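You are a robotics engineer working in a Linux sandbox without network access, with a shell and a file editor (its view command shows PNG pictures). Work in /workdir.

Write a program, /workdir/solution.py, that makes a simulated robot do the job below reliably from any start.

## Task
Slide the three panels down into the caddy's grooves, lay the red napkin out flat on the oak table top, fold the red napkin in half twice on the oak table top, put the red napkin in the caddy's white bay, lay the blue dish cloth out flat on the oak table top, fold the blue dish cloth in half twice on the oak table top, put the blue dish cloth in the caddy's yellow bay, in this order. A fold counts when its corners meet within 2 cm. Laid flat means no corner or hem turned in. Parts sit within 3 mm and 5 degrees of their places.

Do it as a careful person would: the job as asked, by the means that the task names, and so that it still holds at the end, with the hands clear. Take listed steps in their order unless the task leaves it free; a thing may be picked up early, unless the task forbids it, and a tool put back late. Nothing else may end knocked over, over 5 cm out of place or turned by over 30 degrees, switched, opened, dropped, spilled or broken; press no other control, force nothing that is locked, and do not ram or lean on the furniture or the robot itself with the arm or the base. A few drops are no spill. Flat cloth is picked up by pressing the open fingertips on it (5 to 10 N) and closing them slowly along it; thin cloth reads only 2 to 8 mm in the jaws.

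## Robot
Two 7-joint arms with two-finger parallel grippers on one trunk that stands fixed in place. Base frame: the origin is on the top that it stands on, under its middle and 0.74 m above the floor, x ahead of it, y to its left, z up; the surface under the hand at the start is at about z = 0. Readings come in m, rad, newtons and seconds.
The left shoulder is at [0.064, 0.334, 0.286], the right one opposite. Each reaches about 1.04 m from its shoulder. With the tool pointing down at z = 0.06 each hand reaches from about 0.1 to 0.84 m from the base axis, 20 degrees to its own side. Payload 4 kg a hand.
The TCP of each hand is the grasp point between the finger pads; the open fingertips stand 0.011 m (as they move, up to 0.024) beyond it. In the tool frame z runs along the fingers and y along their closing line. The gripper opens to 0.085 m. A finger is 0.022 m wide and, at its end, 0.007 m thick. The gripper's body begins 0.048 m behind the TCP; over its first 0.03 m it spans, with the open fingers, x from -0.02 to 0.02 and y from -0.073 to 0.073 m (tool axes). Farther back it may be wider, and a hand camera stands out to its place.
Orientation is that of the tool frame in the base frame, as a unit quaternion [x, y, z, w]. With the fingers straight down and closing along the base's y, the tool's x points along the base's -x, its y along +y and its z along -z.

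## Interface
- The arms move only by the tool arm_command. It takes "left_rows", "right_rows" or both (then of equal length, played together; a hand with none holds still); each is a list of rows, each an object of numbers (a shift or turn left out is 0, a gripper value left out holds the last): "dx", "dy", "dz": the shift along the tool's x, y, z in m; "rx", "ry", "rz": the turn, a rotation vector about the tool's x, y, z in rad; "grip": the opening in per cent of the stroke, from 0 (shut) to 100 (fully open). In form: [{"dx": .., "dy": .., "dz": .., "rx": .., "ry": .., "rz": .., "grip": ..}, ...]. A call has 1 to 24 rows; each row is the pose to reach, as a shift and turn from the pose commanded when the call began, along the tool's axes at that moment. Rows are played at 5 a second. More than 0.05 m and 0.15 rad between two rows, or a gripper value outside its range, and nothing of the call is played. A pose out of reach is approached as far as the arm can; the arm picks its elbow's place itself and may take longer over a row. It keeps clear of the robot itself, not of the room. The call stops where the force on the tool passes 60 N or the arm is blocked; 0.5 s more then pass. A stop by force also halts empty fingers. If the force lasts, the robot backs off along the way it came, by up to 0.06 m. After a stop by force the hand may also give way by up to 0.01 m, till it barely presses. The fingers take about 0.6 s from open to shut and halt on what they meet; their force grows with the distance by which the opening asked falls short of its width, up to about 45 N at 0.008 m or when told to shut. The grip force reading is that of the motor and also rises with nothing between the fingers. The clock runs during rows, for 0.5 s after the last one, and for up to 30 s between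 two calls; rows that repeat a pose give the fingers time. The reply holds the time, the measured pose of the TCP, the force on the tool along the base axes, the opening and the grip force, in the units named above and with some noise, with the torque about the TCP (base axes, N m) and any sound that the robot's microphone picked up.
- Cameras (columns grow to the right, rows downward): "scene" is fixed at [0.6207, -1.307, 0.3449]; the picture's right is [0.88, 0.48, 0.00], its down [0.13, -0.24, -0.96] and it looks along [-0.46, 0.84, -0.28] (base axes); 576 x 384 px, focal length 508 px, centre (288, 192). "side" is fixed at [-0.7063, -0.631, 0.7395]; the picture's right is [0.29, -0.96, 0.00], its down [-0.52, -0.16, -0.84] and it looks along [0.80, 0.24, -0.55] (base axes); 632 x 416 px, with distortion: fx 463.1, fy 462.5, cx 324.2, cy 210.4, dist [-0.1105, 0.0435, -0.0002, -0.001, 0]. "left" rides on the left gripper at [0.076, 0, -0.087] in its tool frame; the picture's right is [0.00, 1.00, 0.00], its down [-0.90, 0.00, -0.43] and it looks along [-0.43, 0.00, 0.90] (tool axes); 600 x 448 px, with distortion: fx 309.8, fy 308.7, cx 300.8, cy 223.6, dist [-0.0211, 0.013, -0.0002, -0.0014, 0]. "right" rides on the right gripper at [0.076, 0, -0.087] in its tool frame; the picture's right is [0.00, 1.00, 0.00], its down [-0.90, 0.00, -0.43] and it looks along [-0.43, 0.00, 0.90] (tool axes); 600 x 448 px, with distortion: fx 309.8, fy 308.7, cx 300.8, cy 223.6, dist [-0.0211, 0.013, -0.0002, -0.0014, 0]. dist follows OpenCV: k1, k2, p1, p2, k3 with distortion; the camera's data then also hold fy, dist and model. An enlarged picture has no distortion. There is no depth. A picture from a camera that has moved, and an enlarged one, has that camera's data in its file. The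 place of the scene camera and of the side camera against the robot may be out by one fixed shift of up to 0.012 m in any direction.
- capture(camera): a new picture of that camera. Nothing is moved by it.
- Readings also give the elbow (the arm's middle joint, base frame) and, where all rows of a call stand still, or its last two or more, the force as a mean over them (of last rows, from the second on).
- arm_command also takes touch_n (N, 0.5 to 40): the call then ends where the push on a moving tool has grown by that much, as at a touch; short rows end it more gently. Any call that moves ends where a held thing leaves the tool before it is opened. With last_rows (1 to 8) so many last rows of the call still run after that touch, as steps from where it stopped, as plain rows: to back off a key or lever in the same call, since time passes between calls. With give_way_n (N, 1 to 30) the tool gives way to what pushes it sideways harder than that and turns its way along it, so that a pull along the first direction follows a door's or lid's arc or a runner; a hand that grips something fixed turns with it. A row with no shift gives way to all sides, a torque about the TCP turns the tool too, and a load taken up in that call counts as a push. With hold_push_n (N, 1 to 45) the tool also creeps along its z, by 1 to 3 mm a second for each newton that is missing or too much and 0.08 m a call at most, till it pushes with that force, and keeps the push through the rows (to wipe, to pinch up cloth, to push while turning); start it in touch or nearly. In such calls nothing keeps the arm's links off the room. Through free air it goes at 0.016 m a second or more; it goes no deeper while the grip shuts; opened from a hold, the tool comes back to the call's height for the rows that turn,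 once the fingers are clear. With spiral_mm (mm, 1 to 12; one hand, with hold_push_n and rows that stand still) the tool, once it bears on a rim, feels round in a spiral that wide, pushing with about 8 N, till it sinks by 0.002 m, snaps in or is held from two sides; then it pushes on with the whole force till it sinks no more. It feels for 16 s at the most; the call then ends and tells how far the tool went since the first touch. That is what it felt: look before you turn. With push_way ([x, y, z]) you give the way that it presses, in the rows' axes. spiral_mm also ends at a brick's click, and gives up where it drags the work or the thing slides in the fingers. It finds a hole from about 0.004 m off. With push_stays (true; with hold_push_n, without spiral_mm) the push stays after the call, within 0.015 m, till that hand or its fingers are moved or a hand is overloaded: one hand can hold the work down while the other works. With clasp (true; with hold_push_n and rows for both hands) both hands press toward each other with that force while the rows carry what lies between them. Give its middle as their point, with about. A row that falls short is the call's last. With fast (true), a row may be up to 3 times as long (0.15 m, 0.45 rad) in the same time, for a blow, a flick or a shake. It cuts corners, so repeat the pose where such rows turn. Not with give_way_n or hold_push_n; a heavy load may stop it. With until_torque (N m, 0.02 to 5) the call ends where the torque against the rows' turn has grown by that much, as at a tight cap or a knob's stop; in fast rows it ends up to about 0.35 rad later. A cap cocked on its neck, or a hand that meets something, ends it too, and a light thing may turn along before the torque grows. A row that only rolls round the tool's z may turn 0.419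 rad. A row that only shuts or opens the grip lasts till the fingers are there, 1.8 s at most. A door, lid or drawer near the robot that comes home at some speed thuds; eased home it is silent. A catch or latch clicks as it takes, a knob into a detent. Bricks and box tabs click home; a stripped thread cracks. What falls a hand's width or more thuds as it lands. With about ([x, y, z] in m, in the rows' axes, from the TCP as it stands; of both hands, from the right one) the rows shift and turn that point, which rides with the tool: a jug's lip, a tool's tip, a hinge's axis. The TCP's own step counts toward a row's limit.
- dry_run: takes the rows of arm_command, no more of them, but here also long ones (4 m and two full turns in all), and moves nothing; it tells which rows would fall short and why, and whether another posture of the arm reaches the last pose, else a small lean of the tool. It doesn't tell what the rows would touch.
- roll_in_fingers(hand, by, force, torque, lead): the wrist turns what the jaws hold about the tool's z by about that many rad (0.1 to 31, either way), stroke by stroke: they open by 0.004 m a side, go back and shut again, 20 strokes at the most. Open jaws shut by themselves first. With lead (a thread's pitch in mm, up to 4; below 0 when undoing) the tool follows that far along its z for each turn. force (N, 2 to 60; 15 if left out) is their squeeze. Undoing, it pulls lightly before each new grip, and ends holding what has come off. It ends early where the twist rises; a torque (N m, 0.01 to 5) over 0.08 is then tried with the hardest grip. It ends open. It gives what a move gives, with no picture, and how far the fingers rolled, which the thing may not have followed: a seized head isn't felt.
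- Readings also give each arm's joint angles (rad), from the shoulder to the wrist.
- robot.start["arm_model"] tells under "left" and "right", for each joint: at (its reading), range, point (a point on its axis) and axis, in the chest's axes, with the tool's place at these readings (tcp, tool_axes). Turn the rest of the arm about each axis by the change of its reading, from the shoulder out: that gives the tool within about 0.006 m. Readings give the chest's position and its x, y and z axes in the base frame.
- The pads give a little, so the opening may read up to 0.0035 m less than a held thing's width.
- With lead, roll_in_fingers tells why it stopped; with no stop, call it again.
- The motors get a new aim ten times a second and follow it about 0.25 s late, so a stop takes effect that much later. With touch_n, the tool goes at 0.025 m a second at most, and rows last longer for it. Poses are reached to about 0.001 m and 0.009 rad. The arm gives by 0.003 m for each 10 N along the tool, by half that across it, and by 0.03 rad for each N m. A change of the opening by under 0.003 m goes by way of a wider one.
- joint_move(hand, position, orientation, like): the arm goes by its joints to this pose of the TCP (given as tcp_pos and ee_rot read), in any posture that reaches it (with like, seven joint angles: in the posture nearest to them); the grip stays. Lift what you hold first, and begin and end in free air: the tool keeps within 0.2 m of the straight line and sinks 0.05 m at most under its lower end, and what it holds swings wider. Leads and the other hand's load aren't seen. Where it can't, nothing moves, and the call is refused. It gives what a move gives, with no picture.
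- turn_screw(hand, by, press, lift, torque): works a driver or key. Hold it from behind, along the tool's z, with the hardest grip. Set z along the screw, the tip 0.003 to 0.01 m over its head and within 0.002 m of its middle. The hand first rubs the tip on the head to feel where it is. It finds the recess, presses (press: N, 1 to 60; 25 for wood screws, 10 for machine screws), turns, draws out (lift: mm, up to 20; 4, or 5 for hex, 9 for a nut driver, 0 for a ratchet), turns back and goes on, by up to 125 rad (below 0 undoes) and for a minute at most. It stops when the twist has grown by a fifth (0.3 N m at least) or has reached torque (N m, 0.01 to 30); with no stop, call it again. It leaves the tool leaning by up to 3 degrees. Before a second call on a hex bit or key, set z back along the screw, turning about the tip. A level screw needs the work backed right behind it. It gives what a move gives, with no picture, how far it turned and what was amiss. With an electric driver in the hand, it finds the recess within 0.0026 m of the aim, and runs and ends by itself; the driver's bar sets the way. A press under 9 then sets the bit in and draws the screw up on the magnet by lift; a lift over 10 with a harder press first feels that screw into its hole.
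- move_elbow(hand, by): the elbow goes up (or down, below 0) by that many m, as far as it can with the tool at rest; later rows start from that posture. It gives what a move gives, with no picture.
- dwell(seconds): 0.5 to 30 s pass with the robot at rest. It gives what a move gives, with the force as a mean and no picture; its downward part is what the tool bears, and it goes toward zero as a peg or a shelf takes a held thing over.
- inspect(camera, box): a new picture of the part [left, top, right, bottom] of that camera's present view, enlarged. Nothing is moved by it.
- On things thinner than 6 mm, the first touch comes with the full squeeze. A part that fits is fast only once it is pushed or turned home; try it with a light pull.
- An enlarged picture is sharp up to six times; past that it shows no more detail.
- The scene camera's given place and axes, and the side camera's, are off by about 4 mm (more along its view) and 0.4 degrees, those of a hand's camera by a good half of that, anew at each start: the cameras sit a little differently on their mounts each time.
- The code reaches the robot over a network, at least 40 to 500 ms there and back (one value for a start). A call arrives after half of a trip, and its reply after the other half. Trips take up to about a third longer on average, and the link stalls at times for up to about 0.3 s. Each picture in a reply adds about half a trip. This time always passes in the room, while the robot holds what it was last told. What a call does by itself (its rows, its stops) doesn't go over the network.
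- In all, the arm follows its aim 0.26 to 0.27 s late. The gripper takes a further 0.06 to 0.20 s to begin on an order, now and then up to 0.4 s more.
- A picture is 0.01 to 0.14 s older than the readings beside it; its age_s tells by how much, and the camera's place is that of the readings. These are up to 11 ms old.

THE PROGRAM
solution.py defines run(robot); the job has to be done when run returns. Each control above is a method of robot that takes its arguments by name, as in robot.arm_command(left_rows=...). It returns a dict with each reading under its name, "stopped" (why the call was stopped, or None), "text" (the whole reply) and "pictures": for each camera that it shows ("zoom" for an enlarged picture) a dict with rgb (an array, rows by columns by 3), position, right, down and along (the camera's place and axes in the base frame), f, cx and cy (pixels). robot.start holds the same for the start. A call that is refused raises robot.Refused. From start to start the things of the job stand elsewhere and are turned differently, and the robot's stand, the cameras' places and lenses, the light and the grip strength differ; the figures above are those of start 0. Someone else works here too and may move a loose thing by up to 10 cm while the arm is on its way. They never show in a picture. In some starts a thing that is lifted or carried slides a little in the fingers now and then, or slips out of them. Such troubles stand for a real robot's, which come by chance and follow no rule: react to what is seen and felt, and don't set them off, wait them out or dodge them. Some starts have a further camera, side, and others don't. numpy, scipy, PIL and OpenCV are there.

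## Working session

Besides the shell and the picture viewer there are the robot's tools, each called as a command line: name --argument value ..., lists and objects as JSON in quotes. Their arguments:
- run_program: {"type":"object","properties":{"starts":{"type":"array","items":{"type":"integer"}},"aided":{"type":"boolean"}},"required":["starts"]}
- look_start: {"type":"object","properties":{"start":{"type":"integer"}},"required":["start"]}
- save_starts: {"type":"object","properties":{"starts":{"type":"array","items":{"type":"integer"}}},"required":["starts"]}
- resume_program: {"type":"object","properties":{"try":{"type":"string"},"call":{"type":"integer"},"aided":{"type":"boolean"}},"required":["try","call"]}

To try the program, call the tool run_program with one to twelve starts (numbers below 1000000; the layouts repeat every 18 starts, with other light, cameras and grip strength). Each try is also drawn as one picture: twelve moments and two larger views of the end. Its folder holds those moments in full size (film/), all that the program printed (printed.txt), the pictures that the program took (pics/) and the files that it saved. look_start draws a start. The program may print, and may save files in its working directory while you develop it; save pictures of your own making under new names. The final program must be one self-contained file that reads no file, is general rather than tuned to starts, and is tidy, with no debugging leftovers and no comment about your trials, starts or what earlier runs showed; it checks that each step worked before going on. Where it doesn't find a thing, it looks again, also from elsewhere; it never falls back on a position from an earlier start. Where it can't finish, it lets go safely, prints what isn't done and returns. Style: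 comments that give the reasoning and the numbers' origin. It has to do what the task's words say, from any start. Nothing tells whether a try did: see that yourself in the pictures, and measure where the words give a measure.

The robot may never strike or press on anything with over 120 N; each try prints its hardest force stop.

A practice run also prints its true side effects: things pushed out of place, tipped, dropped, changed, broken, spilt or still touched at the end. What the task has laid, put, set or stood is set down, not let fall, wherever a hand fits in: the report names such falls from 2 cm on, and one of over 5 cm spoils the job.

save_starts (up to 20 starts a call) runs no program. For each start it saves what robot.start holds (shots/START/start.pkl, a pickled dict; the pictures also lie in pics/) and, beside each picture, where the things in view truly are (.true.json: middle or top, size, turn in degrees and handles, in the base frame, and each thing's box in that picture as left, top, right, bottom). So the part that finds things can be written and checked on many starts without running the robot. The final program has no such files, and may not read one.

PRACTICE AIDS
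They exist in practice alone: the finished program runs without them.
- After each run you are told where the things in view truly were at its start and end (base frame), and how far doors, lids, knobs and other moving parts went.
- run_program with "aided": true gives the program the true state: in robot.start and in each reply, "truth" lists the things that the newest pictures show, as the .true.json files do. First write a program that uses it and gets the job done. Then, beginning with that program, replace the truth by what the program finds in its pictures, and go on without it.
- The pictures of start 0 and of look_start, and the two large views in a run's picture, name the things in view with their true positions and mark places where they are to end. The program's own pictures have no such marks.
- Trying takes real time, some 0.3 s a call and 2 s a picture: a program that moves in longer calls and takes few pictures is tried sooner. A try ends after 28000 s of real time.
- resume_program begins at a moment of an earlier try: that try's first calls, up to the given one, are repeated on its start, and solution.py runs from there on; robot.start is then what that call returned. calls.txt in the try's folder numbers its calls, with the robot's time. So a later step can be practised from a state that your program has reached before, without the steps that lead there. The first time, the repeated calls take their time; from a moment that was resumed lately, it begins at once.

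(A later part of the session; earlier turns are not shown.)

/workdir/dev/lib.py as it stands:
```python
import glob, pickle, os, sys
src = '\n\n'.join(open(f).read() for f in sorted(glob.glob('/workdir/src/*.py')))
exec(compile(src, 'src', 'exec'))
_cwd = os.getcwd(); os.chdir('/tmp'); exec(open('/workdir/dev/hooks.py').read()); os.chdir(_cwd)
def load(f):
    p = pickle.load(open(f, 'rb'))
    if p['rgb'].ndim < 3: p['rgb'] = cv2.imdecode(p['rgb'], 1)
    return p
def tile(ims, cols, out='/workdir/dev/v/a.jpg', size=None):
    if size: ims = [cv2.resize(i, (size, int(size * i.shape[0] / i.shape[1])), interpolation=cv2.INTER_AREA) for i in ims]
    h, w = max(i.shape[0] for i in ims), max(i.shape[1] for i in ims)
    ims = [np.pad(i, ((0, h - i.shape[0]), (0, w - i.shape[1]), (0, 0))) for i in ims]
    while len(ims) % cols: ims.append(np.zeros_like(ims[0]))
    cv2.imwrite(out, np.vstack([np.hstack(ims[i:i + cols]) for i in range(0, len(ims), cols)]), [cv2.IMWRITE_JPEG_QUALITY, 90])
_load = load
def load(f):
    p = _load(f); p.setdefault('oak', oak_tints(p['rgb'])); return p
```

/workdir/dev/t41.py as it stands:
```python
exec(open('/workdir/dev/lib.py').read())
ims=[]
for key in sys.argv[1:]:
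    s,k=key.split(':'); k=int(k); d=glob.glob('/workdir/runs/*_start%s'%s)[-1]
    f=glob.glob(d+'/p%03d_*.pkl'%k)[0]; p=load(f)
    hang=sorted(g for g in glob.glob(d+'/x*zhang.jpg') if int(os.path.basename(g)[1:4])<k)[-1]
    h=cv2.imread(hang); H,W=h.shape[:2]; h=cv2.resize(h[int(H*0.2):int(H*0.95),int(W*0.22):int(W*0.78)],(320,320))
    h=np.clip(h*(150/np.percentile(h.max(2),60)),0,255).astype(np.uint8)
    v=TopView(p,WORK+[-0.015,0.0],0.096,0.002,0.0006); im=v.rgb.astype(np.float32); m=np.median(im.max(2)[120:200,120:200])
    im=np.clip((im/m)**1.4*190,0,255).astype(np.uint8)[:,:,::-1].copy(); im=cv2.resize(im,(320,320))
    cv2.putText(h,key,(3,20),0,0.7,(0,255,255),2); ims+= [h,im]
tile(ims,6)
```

run_program --starts '[108,109,110,111,112,113,114,115,116,117,118,119]'

```text
start 108: the program ran to its end; ended at 580 s after 216 calls; force stops 0; side effects: none; picture: runs/027_start108/film.png
truly, at the start (base frame, m): linen caddy middle [0.188, -0.547, 0.02], turned -83.0 degrees; caddy panel middle [0.091, -0.759, 0.043], turned -19.0 degrees; caddy panel middle [0.076, -0.802, 0.043], turned -19.0 degrees; caddy panel middle [0.062, -0.846, 0.043], turned -19.0 degrees; red napkin middle [0.369, 0.272, 0.014]; oak table top top [0.33, -0.28, 0.0], turned 90.0 degrees; caddy's white bay top [0.092, -0.56, 0.008], turned -83.0 degrees; blue dish cloth middle [0.403, -0.829, 0.019]; caddy's yellow bay top [0.285, -0.535, 0.008], turned -83.0 degrees
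truly, at the end (base frame, m): linen caddy middle [0.188, -0.547, 0.02], turned -83.0 degrees; caddy panel middle [0.091, -0.759, 0.043], turned -19.0 degrees; caddy panel middle [0.076, -0.802, 0.043], turned -19.0 degrees; caddy panel middle [0.062, -0.846, 0.043], turned -19.0 degrees; red napkin middle [0.284, -0.563, 0.016]; oak table top top [0.33, -0.28, 0.0], turned 90.0 degrees; caddy's white bay top [0.092, -0.56, 0.008], turned -83.0 degrees; blue dish cloth middle [0.32, -0.064, 0.009]; caddy's yellow bay top [0.285, -0.535, 0.008], turned -83.0 degrees
truly, parts that move: door lever turns from 0 (shut) to 40 (open) degrees: -0 at the start, -0 to -0 on the way, -0 at the end

start 109: the program ran to its end; ended at 792 s after 318 calls; force stops 0; side effects: none; picture: runs/027_start109/film.png
truly, at the start (base frame, m): linen caddy middle [0.19, -0.547, 0.02], turned -84.0 degrees; caddy panel middle [0.091, -0.776, 0.043], turned 9.0 degrees; caddy panel middle [0.098, -0.821, 0.043], turned 9.0 degrees; caddy panel middle [0.105, -0.867, 0.043], turned 9.0 degrees; red napkin middle [0.362, 0.302, 0.015]; oak table top top [0.33, -0.28, 0.0], turned 90.0 degrees; caddy's white bay top [0.093, -0.557, 0.008], turned -84.0 degrees; blue dish cloth middle [0.375, -0.843, 0.019]; caddy's yellow bay top [0.287, -0.537, 0.008], turned -84.0 degrees
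truly, at the end (base frame, m): linen caddy middle [0.19, -0.547, 0.02], turned -84.0 degrees; caddy panel middle [0.091, -0.776, 0.043], turned 9.0 degrees; caddy panel middle [0.098, -0.821, 0.043], turned 9.0 degrees; caddy panel middle [0.105, -0.867, 0.043], turned 9.0 degrees; red napkin middle [0.398, 0.003, 0.005]; oak table top top [0.33, -0.28, 0.0], turned 90.0 degrees; caddy's white bay top [0.093, -0.557, 0.008], turned -84.0 degrees; blue dish cloth middle [0.375, -0.843, 0.019]; caddy's yellow bay top [0.287, -0.537, 0.008], turned -84.0 degrees
truly, parts that move: door lever turns from 0 (shut) to 40 (open) degrees: -0 at the start, -0 to -0 on the way, -0 at the end

start 110: the program ran to its end; ended at 623 s after 235 calls; force stops 0; side effects: none; picture: runs/027_start110/film.png
truly, at the start (base frame, m): linen caddy middle [0.203, -0.557, 0.02], turned -81.0 degrees; caddy panel middle [0.105, -0.768, 0.043], turned -2.0 degrees; caddy panel middle [0.104, -0.814, 0.043], turned -2.0 degrees; caddy panel middle [0.102, -0.86, 0.043], turned -2.0 degrees; red napkin middle [0.389, 0.311, 0.014]; oak table top top [0.33, -0.28, 0.0], turned 90.0 degrees; caddy's white bay top [0.106, -0.572, 0.008], turned -81.0 degrees; blue dish cloth middle [0.337, -0.821, 0.017]; caddy's yellow bay top [0.299, -0.543, 0.008], turned -81.0 degrees
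truly, at the end (base frame, m): linen caddy middle [0.203, -0.557, 0.02], turned -81.0 degrees; caddy panel middle [0.105, -0.768, 0.043], turned -2.0 degrees; caddy panel middle [0.104, -0.814, 0.043], turned -2.0 degrees; caddy panel middle [0.102, -0.86, 0.043], turned -2.0 degrees; red napkin middle [0.417, -0.002, 0.002]; oak table top top [0.33, -0.28, 0.0], turned 90.0 degrees; caddy's white bay top [0.106, -0.572, 0.008], turned -81.0 degrees; blue dish cloth middle [0.337, -0.821, 0.017]; caddy's yellow bay top [0.299, -0.543, 0.008], turned -81.0 degrees

start 111: the program ran to its end; ended at 789 s after 325 calls; force stops 0; side effects: none; picture: runs/027_start111/film.png
truly, at the start (base frame, m): linen caddy middle [0.165, -0.546, 0.02], turned -90.0 degrees; caddy panel middle [0.071, -0.73, 0.043], turned 18.0 degrees; caddy panel middle [0.085, -0.774, 0.043], turned 18.0 degrees; caddy panel middle [0.099, -0.818, 0.043], turned 18.0 degrees; red napkin middle [0.329, 0.259, 0.014]; oak table top top [0.33, -0.23, 0.0], turned 90.0 degrees; caddy's white bay top [0.068, -0.547, 0.008], turned -90.0 degrees; blue dish cloth middle [0.364, -0.823, 0.017]; caddy's yellow bay top [0.263, -0.546, 0.008], turned -90.0 degrees
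truly, at the end (base frame, m): linen caddy middle [0.165, -0.546, 0.02], turned -90.0 degrees; caddy panel middle [0.071, -0.73, 0.043], turned 18.0 degrees; caddy panel middle [0.085, -0.774, 0.043], turned 18.0 degrees; caddy panel middle [0.099, -0.818, 0.043], turned 18.0 degrees; red napkin middle [0.428, -0.012, 0.001]; oak table top top [0.33, -0.23, 0.0], turned 90.0 degrees; caddy's white bay top [0.068, -0.547, 0.008], turned -90.0 degrees; blue dish cloth middle [0.364, -0.823, 0.017]; caddy's yellow bay top [0.263, -0.546, 0.008], turned -90.0 degrees
truly, parts that move: white praline box back wall turns from 90 (shut) to 0 (open) degrees: -0 at the start, -0 to -0 on the way, -0 at the end; white praline box inner wall turns from 90 (shut) to 0 (open) degrees: 0 at the start, 0 to 0 on the way, 0 at the end; white praline box wall top turns from 90 (shut) to 0 (open) degrees: -0 at the start, -0 to -0 on the way, -0 at the end; white praline box front wall turns from 90 (shut) to 0 (open) degrees: -0 at the start, -0 to -0 on the way, -0 at the end; white praline box right side turns from 90 (shut) to 0 (open) degrees: 0 at the start, 0 to 0 on the way, 0 at the end; white praline box right front ear turns from 90 (shut) to 0 (open) degrees: -0 at the start, -0 to -0 on the way, -0 at the end; door lever turns from 0 (shut) to 40 (open) degrees: -0 at the start, -0 to -0 on the way, -0 at the end; white praline box right back ear turns from 90 (shut) to 0 (open) degrees: 0 at the start, 0 to 0 on the way, 0 at the end

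start 112: the program ran to its end; ended at 500 s after 168 calls; force stops 0; side effects: none; picture: runs/027_start112/film.png
truly, at the start (base frame, m): linen caddy middle [0.175, -0.535, 0.02], turned -83.0 degrees; caddy panel middle [0.088, -0.745, 0.043], turned -21.0 degrees; caddy panel middle [0.071, -0.788, 0.043], turned -21.0 degrees; caddy panel middle [0.055, -0.831, 0.043], turned -21.0 degrees; red napkin middle [0.37, 0.283, 0.018]; oak table top top [0.33, -0.28, 0.0], turned 90.0 degrees; caddy's white bay top [0.079, -0.548, 0.008], turned -83.0 degrees; blue dish cloth middle [0.343, -0.813, 0.019]; caddy's yellow bay top [0.272, -0.523, 0.008], turned -83.0 degrees
truly, at the end (base frame, m): linen caddy middle [0.175, -0.535, 0.02], turned -83.0 degrees; caddy panel middle [0.088, -0.745, 0.043], turned -21.0 degrees; caddy panel middle [0.071, -0.788, 0.043], turned -21.0 degrees; caddy panel middle [0.055, -0.831, 0.043], turned -21.0 degrees; red napkin middle [0.26, -0.536, 0.019]; oak table top top [0.33, -0.28, 0.0], turned 90.0 degrees; caddy's white bay top [0.079, -0.548, 0.008], turned -83.0 degrees; blue dish cloth middle [0.343, -0.813, 0.019]; caddy's yellow bay top [0.272, -0.523, 0.008], turned -83.0 degrees

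start 113: the program ran to its end; ended at 537 s after 207 calls; force stops 0; side effects: none; picture: runs/027_start113/film.png
truly, at the start (base frame, m): linen caddy middle [0.187, -0.562, 0.02], turned -96.0 degrees; caddy panel middle [0.079, -0.748, 0.043], turned 7.0 degrees; caddy panel middle [0.084, -0.794, 0.043], turned 7.0 degrees; caddy panel middle [0.089, -0.84, 0.043], turned 7.0 degrees; red napkin middle [0.417, 0.29, 0.013]; oak table top top [0.33, -0.28, 0.0], turned 90.0 degrees; caddy's white bay top [0.09, -0.551, 0.008], turned -96.0 degrees; blue dish cloth middle [0.31, -0.805, 0.022]; caddy's yellow bay top [0.284, -0.573, 0.008], turned -96.0 degrees
truly, at the end (base frame, m): linen caddy middle [0.187, -0.562, 0.02], turned -96.0 degrees; caddy panel middle [0.079, -0.748, 0.043], turned 7.0 degrees; caddy panel middle [0.084, -0.794, 0.043], turned 7.0 degrees; caddy panel middle [0.089, -0.84, 0.043], turned 7.0 degrees; red napkin middle [0.275, -0.579, 0.012]; oak table top top [0.33, -0.28, 0.0], turned 90.0 degrees; caddy's white bay top [0.09, -0.551, 0.008], turned -96.0 degrees; blue dish cloth middle [0.31, -0.805, 0.022]; caddy's yellow bay top [0.284, -0.573, 0.008], turned -96.0 degrees
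truly, parts that move: white praline box front wall turns from 90 (shut) to 0 (open) degrees: -0 at the start, -0 to -0 on the way, -0 at the end; white praline box wall top turns from 90 (shut) to 0 (open) degrees: -0 at the start, -0 to -0 on the way, -0 at the end; white praline box inner wall turns from 90 (shut) to 0 (open) degrees: 0 at the start, 0 to 0 on the way, 0 at the end; white praline box right front ear turns from 90 (shut) to 0 (open) degrees: -0 at the start, -0 to -0 on the way, -0 at the end; white praline box back wall turns from 90 (shut) to 0 (open) degrees: -0 at the start, -0 to -0 on the way, -0 at the end; white praline box right side turns from 90 (shut) to 0 (open) degrees: 0 at the start, 0 to 0 on the way, 0 at the end; door lever turns from 0 (shut) to 40 (open) degrees: -0 at the start, -0 to -0 on the way, -0 at the end

start 114: the program ran to its end; ended at 636 s after 216 calls; force stops 0; side effects: linen napkin is still touched; picture: runs/027_start114/film.png
truly, at the start (base frame, m): linen caddy middle [0.199, -0.524, 0.02], turned -83.0 degrees; caddy panel middle [0.097, -0.75, 0.043], turned -6.0 degrees; caddy panel middle [0.092, -0.795, 0.043], turned -6.0 degrees; caddy panel middle [0.087, -0.841, 0.043], turned -6.0 degrees; red napkin middle [0.336, 0.238, 0.016]; oak table top top [0.33, -0.28, 0.0], turned 90.0 degrees; caddy's white bay top [0.102, -0.536, 0.008], turned -83.0 degrees; blue dish cloth middle [0.331, -0.828, 0.02]; caddy's yellow bay top [0.295, -0.512, 0.008], turned -83.0 degrees
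truly, at the end (base frame, m): linen caddy middle [0.199, -0.524, 0.02], turned -83.0 degrees; caddy panel middle [0.097, -0.75, 0.043], turned -6.0 degrees; caddy panel middle [0.092, -0.795, 0.043], turned -6.0 degrees; caddy panel middle [0.087, -0.841, 0.043], turned -6.0 degrees; red napkin middle [0.401, 0.238, 0.15]; oak table top top [0.33, -0.28, 0.0], turned 90.0 degrees; caddy's white bay top [0.102, -0.536, 0.008], turned -83.0 degrees; blue dish cloth middle [0.331, -0.828, 0.02]; caddy's yellow bay top [0.295, -0.512, 0.008], turned -83.0 degrees
truly, parts that move: white praline box left side turns from 90 (shut) to 0 (open) degrees: 0 at the start, 0 to 0 on the way, 0 at the end; white praline box left front ear turns from 90 (shut) to 0 (open) degrees: -0 at the start, -0 to -0 on the way, -0 at the end; white praline box inner wall turns from 90 (shut) to 0 (open) degrees: 0 at the start, 0 to 0 on the way, 0 at the end; white praline box wall top turns from 90 (shut) to 0 (open) degrees: -0 at the start, -0 to -0 on the way, -0 at the end; white praline box front wall turns from 90 (shut) to 0 (open) degrees: -0 at the start, -0 to -0 on the way, -0 at the end; white praline box right front ear turns from 90 (shut) to 0 (open) degrees: -0 at the start, -0 to -0 on the way, -0 at the end; white praline box right side turns from 90 (shut) to 0 (open) degrees: 0 at the start, 0 to 0 on the way, 0 at the end; door lever turns from 0 (shut) to 40 (open) degrees: -0 at the start, -0 to -0 on the way, -0 at the end

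start 115: the program ran to its end; ended at 479 s after 189 calls; force stops 0; side effects: none; picture: runs/027_start115/film.png
truly, at the start (base frame, m): linen caddy middle [0.2, -0.545, 0.02], turned -90.0 degrees; caddy panel middle [0.069, -0.743, 0.043], turned 7.0 degrees; caddy panel middle [0.075, -0.789, 0.043], turned 7.0 degrees; caddy panel middle [0.081, -0.834, 0.043], turned 7.0 degrees; red napkin middle [0.372, 0.271, 0.013]; oak table top top [0.33, -0.28, 0.0], turned 90.0 degrees; caddy's white bay top [0.102, -0.544, 0.008], turned -90.0 degrees; blue dish cloth middle [0.347, -0.848, 0.022]; caddy's yellow bay top [0.297, -0.545, 0.008], turned -90.0 degrees
truly, at the end (base frame, m): linen caddy middle [0.2, -0.545, 0.02], turned -90.0 degrees; caddy panel middle [0.069, -0.743, 0.043], turned 7.0 degrees; caddy panel middle [0.075, -0.789, 0.043], turned 7.0 degrees; caddy panel middle [0.081, -0.834, 0.043], turned 7.0 degrees; red napkin middle [0.288, -0.565, 0.014]; oak table top top [0.33, -0.28, 0.0], turned 90.0 degrees; caddy's white bay top [0.102, -0.544, 0.008], turned -90.0 degrees; blue dish cloth middle [0.347, -0.848, 0.022]; caddy's yellow bay top [0.297, -0.545, 0.008], turned -90.0 degrees

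start 116: the program ran to its end; ended at 623 s after 236 calls; force stops 0; side effects: none; picture: runs/027_start116/film.png
truly, at the start (base frame, m): linen caddy middle [0.185, -0.554, 0.02], turned -88.0 degrees; caddy panel middle [0.076, -0.759, 0.043], turned 9.0 degrees; caddy panel middle [0.083, -0.804, 0.043], turned 9.0 degrees; caddy panel middle [0.091, -0.85, 0.043], turned 9.0 degrees; red napkin middle [0.335, 0.287, 0.014]; oak table top top [0.33, -0.28, 0.0], turned 90.0 degrees; caddy's white bay top [0.088, -0.558, 0.008], turned -88.0 degrees; blue dish cloth middle [0.362, -0.831, 0.015]; caddy's yellow bay top [0.283, -0.55, 0.008], turned -88.0 degrees
truly, at the end (base frame, m): linen caddy middle [0.185, -0.554, 0.02], turned -88.0 degrees; caddy panel middle [0.076, -0.759, 0.043], turned 9.0 degrees; caddy panel middle [0.083, -0.804, 0.043], turned 9.0 degrees; caddy panel middle [0.091, -0.85, 0.043], turned 9.0 degrees; red napkin middle [0.436, -0.013, 0.002]; oak table top top [0.33, -0.28, 0.0], turned 90.0 degrees; caddy's white bay top [0.088, -0.558, 0.008], turned -88.0 degrees; blue dish cloth middle [0.362, -0.831, 0.015]; caddy's yellow bay top [0.283, -0.55, 0.008], turned -88.0 degrees
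truly, parts that move: white praline box front wall turns from 90 (shut) to 0 (open) degrees: -0 at the start, -0 to -0 on the way, -0 at the end; white praline box wall top turns from 90 (shut) to 0 (open) degrees: -0 at the start, -0 to -0 on the way, -0 at the end; white praline box inner wall turns from 90 (shut) to 0 (open) degrees: 0 at the start, 0 to 0 on the way, 0 at the end; white praline box right front ear turns from 90 (shut) to 0 (open) degrees: -0 at the start, -0 to -0 on the way, -0 at the end; white praline box right side turns from 90 (shut) to 0 (open) degrees: 0 at the start, 0 to 0 on the way, 0 at the end; door lever turns from 0 (shut) to 40 (open) degrees: -0 at the start, -0 to -0 on the way, -0 at the end

start 117: the program ran to its end; ended at 576 s after 201 calls; force stops 0; side effects: none; picture: runs/027_start117/film.png
truly, at the start (base frame, m): linen caddy middle [0.173, -0.564, 0.02], turned -86.0 degrees; caddy panel middle [0.054, -0.779, 0.043], turned 1.0 degrees; caddy panel middle [0.055, -0.825, 0.043], turned 1.0 degrees; caddy panel middle [0.056, -0.871, 0.043], turned 1.0 degrees; red napkin middle [0.415, 0.24, 0.015]; oak table top top [0.33, -0.28, 0.0], turned 90.0 degrees; caddy's white bay top [0.076, -0.571, 0.008], turned -86.0 degrees; blue dish cloth middle [0.315, -0.845, 0.018]; caddy's yellow bay top [0.271, -0.558, 0.008], turned -86.0 degrees
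truly, at the end (base frame, m): linen caddy middle [0.173, -0.564, 0.02], turned -86.0 degrees; caddy panel middle [0.054, -0.779, 0.043], turned 1.0 degrees; caddy panel middle [0.055, -0.825, 0.043], turned 1.0 degrees; caddy panel middle [0.056, -0.871, 0.043], turned 1.0 degrees; red napkin middle [0.486, -0.002, 0.003]; oak table top top [0.33, -0.28, 0.0], turned 90.0 degrees; caddy's white bay top [0.076, -0.571, 0.008], turned -86.0 degrees; blue dish cloth middle [0.315, -0.845, 0.018]; caddy's yellow bay top [0.271, -0.558, 0.008], turned -86.0 degrees
truly, parts that move: white praline box front wall turns from 90 (shut) to 0 (open) degrees: -0 at the start, -0 to -0 on the way, -0 at the end; white praline box wall top turns from 90 (shut) to 0 (open) degrees: -0 at the start, -0 to -0 on the way, -0 at the end; white praline box right front ear turns from 90 (shut) to 0 (open) degrees: -0 at the start, -0 to -0 on the way, -0 at the end; white praline box right side turns from 90 (shut) to 0 (open) degrees: 0 at the start, 0 to 0 on the way, 0 at the end; white praline box back wall turns from 90 (shut) to 0 (open) degrees: -0 at the start, -0 to -0 on the way, -0 at the end; white praline box inner wall turns from 90 (shut) to 0 (open) degrees: 0 at the start, 0 to 0 on the way, 0 at the end; door lever turns from 0 (shut) to 40 (open) degrees: -0 at the start, -0 to -0 on the way, -0 at the end; white praline box lid flap turns from 90 (shut) to 0 (open) degrees: 0 at the start, 0 to 0 on the way, 0 at the end

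start 118: the program ran to its end; ended at 644 s after 242 calls; force stops 0; side effects: none; picture: runs/027_start118/film.png
truly, at the start (base frame, m): linen caddy middle [0.192, -0.544, 0.02], turned -89.0 degrees; caddy panel middle [0.089, -0.777, 0.043], turned -13.0 degrees; caddy panel middle [0.079, -0.822, 0.043], turned -13.0 degrees; caddy panel middle [0.069, -0.867, 0.043], turned -13.0 degrees; red napkin middle [0.359, 0.245, 0.013]; oak table top top [0.33, -0.28, 0.0], turned 90.0 degrees; caddy's white bay top [0.095, -0.545, 0.008], turned -89.0 degrees; blue dish cloth middle [0.346, -0.815, 0.021]; caddy's yellow bay top [0.29, -0.542, 0.008], turned -89.0 degrees
truly, at the end (base frame, m): linen caddy middle [0.192, -0.544, 0.02], turned -89.0 degrees; caddy panel middle [0.089, -0.777, 0.043], turned -13.0 degrees; caddy panel middle [0.079, -0.822, 0.043], turned -13.0 degrees; caddy panel middle [0.069, -0.867, 0.043], turned -13.0 degrees; red napkin middle [0.388, 0.011, 0.002]; oak table top top [0.33, -0.28, 0.0], turned 90.0 degrees; caddy's white bay top [0.095, -0.545, 0.008], turned -89.0 degrees; blue dish cloth middle [0.346, -0.815, 0.021]; caddy's yellow bay top [0.29, -0.542, 0.008], turned -89.0 degrees
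truly, parts that move: door lever turns from 0 (shut) to 40 (open) degrees: -0 at the start, -0 to -0 on the way, -0 at the end

start 119: the program ran to its end; ended at 658 s after 229 calls; force stops 0; side effects: none; picture: runs/027_start119/film.png
truly, at the start (base frame, m): linen caddy middle [0.185, -0.557, 0.02], turned -88.0 degrees; caddy panel middle [0.09, -0.786, 0.043], turned -18.0 degrees; caddy panel middle [0.076, -0.83, 0.043], turned -18.0 degrees; caddy panel middle [0.062, -0.874, 0.043], turned -18.0 degrees; red napkin middle [0.364, 0.288, 0.015]; oak table top top [0.33, -0.28, 0.0], turned 90.0 degrees; caddy's white bay top [0.087, -0.561, 0.008], turned -88.0 degrees; blue dish cloth middle [0.39, -0.848, 0.019]; caddy's yellow bay top [0.282, -0.554, 0.008], turned -88.0 degrees
truly, at the end (base frame, m): linen caddy middle [0.185, -0.557, 0.02], turned -88.0 degrees; caddy panel middle [0.09, -0.786, 0.043], turned -18.0 degrees; caddy panel middle [0.076, -0.83, 0.043], turned -18.0 degrees; caddy panel middle [0.062, -0.874, 0.043], turned -18.0 degrees; red napkin middle [0.275, -0.557, 0.016]; oak table top top [0.33, -0.28, 0.0], turned 90.0 degrees; caddy's white bay top [0.087, -0.561, 0.008], turned -88.0 degrees; blue dish cloth middle [0.39, -0.848, 0.019]; caddy's yellow bay top [0.282, -0.554, 0.008], turned -88.0 degrees
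truly, parts that move: white praline box right front ear turns from 90 (shut) to 0 (open) degrees: -0 at the start, -0 to -0 on the way, -0 at the end; white praline box right side turns from 90 (shut) to 0 (open) degrees: 0 at the start, 0 to 0 on the way, 0 at the end; door lever turns from 0 (shut) to 40 (open) degrees: -0 at the start, -0 to -0 on the way, -0 at the end
```

```bash
cd /workdir; python3 dev/t40.py 027; python3 dev/t38.py 027; for s in $(seq 108 119); do echo $s $(grep -E "DONE|GIVEUP|hung|pulled|BAY" runs/027_start$s/log.txt | cut -d' ' -f2-5 | tr '\n' ';'); done; python3 dev/t41.py $(python3 dev/t40.py 027 | awk '{print $2}' | tr '\n' ' ')
```

```text
027  108:019 red  n1 L2.0 R2.5->2.5 T 4.3 | OK  sh 10 max139 m11 | before 277 139 280 137 / 5 6 2 2
027  109:036 red  n1 L2.5 R4.2->3.2 T 0.5 | bad sh133 max144 m7 | before 277 139 278 138 / 4 4 3 1
027  110:020 red  n1 L2.5 R2.9->2.9 T 0.3 | OK  sh 12 max141 m7 | before 276 139 277 137 / 4 6 1 1
027  112:021 red  n1 L2.4 R4.2->3.8 T-0.7 | OK  sh 19 max141 m4 | before 274 137 279 138 / 3 7 1 3
027  113:024 red  n1 L3.4 R2.7->2.7 T-0.5 | OK  sh 13 max141 m5 | before 280 136 275 135 / 7 10 0 -2
027  114:022 red  n1 L1.3 R9.7->3.3 T 0.0 | bad sh 40 max152 m16 | before 279 137 277 138 / 4 6 1 2
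027  115:022 red  n1 L5.9 R6.2->6.1 T 0.0 | OK  sh 16 max141 m5 | before 274 138 278 139 / 5 4 10 0
027  116:020 red  n1 L2.2 R2.6->2.6 T 1.1 | bad sh  7 max173 m31 | before 279 137 278 137 / 2 5 2 2
027  117:019 red  n1 L4.9 R3.1->2.8 T 0.7 | OK  sh 30 max140 m3 | before 277 138 275 138 / 3 3 1 2
027  119:026 red  n1 L2.3 R2.9->2.9 T 0.2 | OK  sh 36 max144 m5 | before 282 139 273 137 / 8 10 1 1
RUN 027 first [('red', 284, 10), ('blue', 0, 0)] redo [('red', 0, 0), ('blue', 0, 0)]
   ('blue', 'spread') n 2 missed 0 slipped 0 w<.5 0.00 <1.3 0.00 <4 0.50 thick 0.50 A>700 0.00
   ('red', 'flip') n 34 missed 4 slipped 1 w<.5 0.03 <1.3 0.01 <4 0.84 thick 0.12 A>700 0.85
   ('red', 'spread') n 50 missed 1 slipped 3 w<.5 0.00 <1.3 0.00 <4 0.74 thick 0.26 A>700 0.32
108 t=33 PANELS DONE;t=400 BAY extent 94;t=400 RED DONE;t=474 pulled 15 False;t=576 GIVEUP time;
109 t=32 PANELS DONE;t=789 GIVEUP time;
110 t=32 PANELS DONE;t=402 BAY extent 81;t=620 GIVEUP time;
111 t=26 PANELS DONE;t=785 GIVEUP time;
112 t=30 PANELS DONE;t=496 BAY extent 80;t=496 RED DONE;
113 t=31 PANELS DONE;t=535 BAY extent 84;t=535 RED DONE;
114 t=36 PANELS DONE;t=632 GIVEUP time;
115 t=25 PANELS DONE;t=476 BAY extent 91;t=476 RED DONE;
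116 t=31 PANELS DONE;t=619 GIVEUP time;
117 t=34 PANELS DONE;t=422 BAY extent 85;t=572 GIVEUP time;
118 t=31 PANELS DONE;t=641 GIVEUP time;
119 t=27 PANELS DONE;t=654 BAY extent 87;t=654 RED DONE;
```

View /workdir/dev/v/a.jpg

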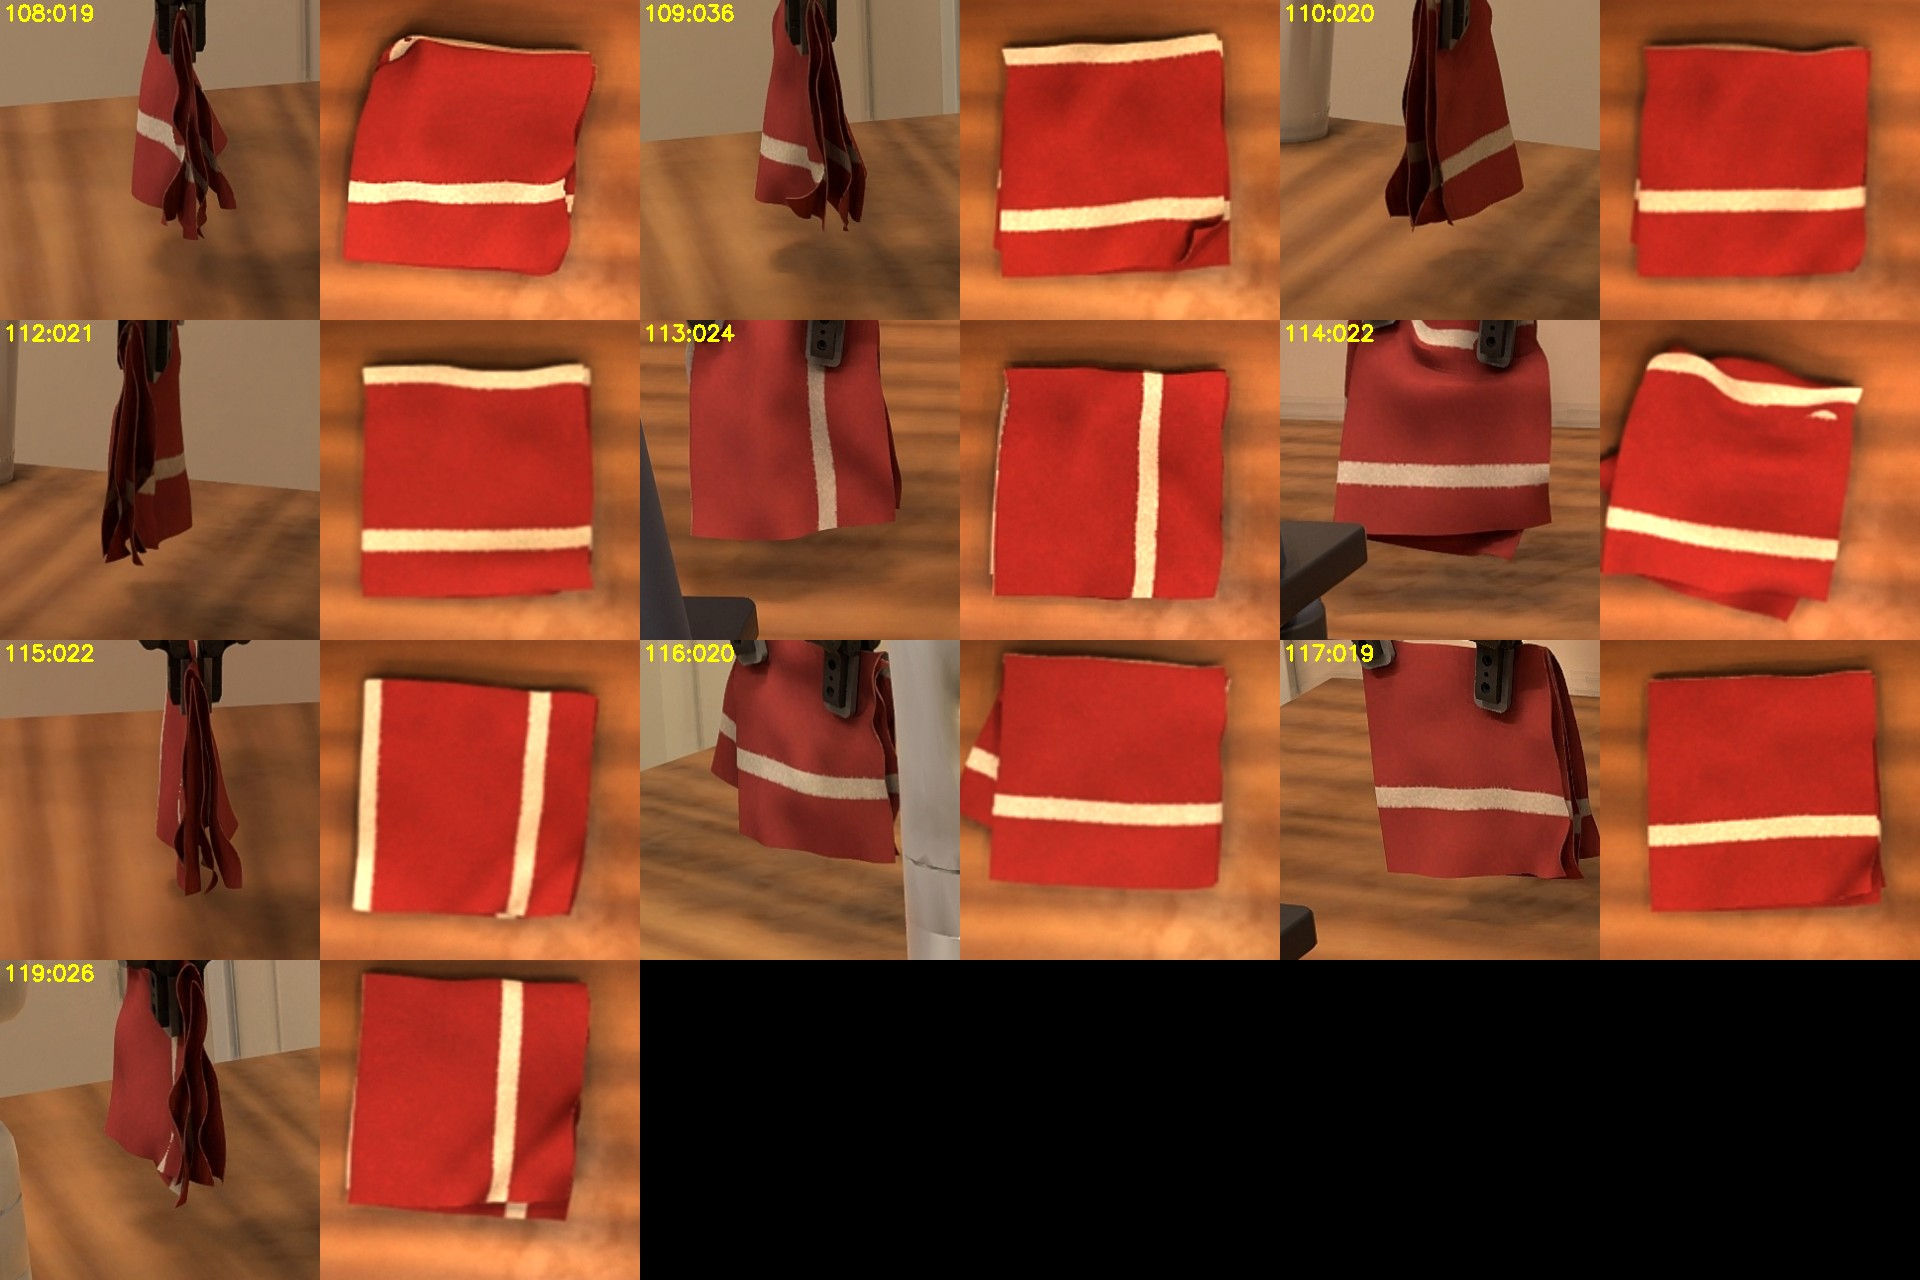

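```bash
cd /workdir; ls; ls dev; wc -l src/*.py
```

```text
dev
pics
runs
shots
solution.py
src
start0
a_core_021.py
base0.py
build.py
cl.sh
cloth0.py
e_cloth_020.py
e_cloth_021.py
e_cloth_022.py
e_cloth_023.py
e_cloth_024.py
e_cloth_026.py
e_cloth_old.py
exp1.py
exp10.py
exp11.py
exp12.py
exp13.py
exp14.py
exp15.py
exp16.py
exp17.py
exp18.py
exp19.py
exp2.py
exp20.py
exp21.py
exp22.py
exp3.py
exp4.py
exp5.py
exp6.py
exp7.py
exp8.py
exp9.py
grid.py
hooks.py
last_exp22.py
lib.py
mk.sh
mock.py
mock2.py
pl.sh
pre.txt
seq.py
sheet.py
t1.py
t10.py
t11.py
t12.py
t13.py
t14.py
t15.py
t16.py
t17.py
t18.py
t19.py
t2.py
t20.py
t21.py
t22.py
t23.py
t24.py
t25.py
t26.py
t27.py
t28.py
t29.py
t3.py
t30.py
t31.py
t32.py
t33.py
t34.py
t35.py
t36.py
t37.py
t38.py
t39.py
t4.py
t40.py
t41.py
t42.py
t43.py
t44.py
t45.py
t5.py
t6.py
t7.py
t8.py
t9.py
v
  383 src/a_core.py
  195 src/b_see.py
  224 src/c_caddy.py
  359 src/d_panels.py
  577 src/e_cloth.py
   26 src/f_main.py
 1764 total
```

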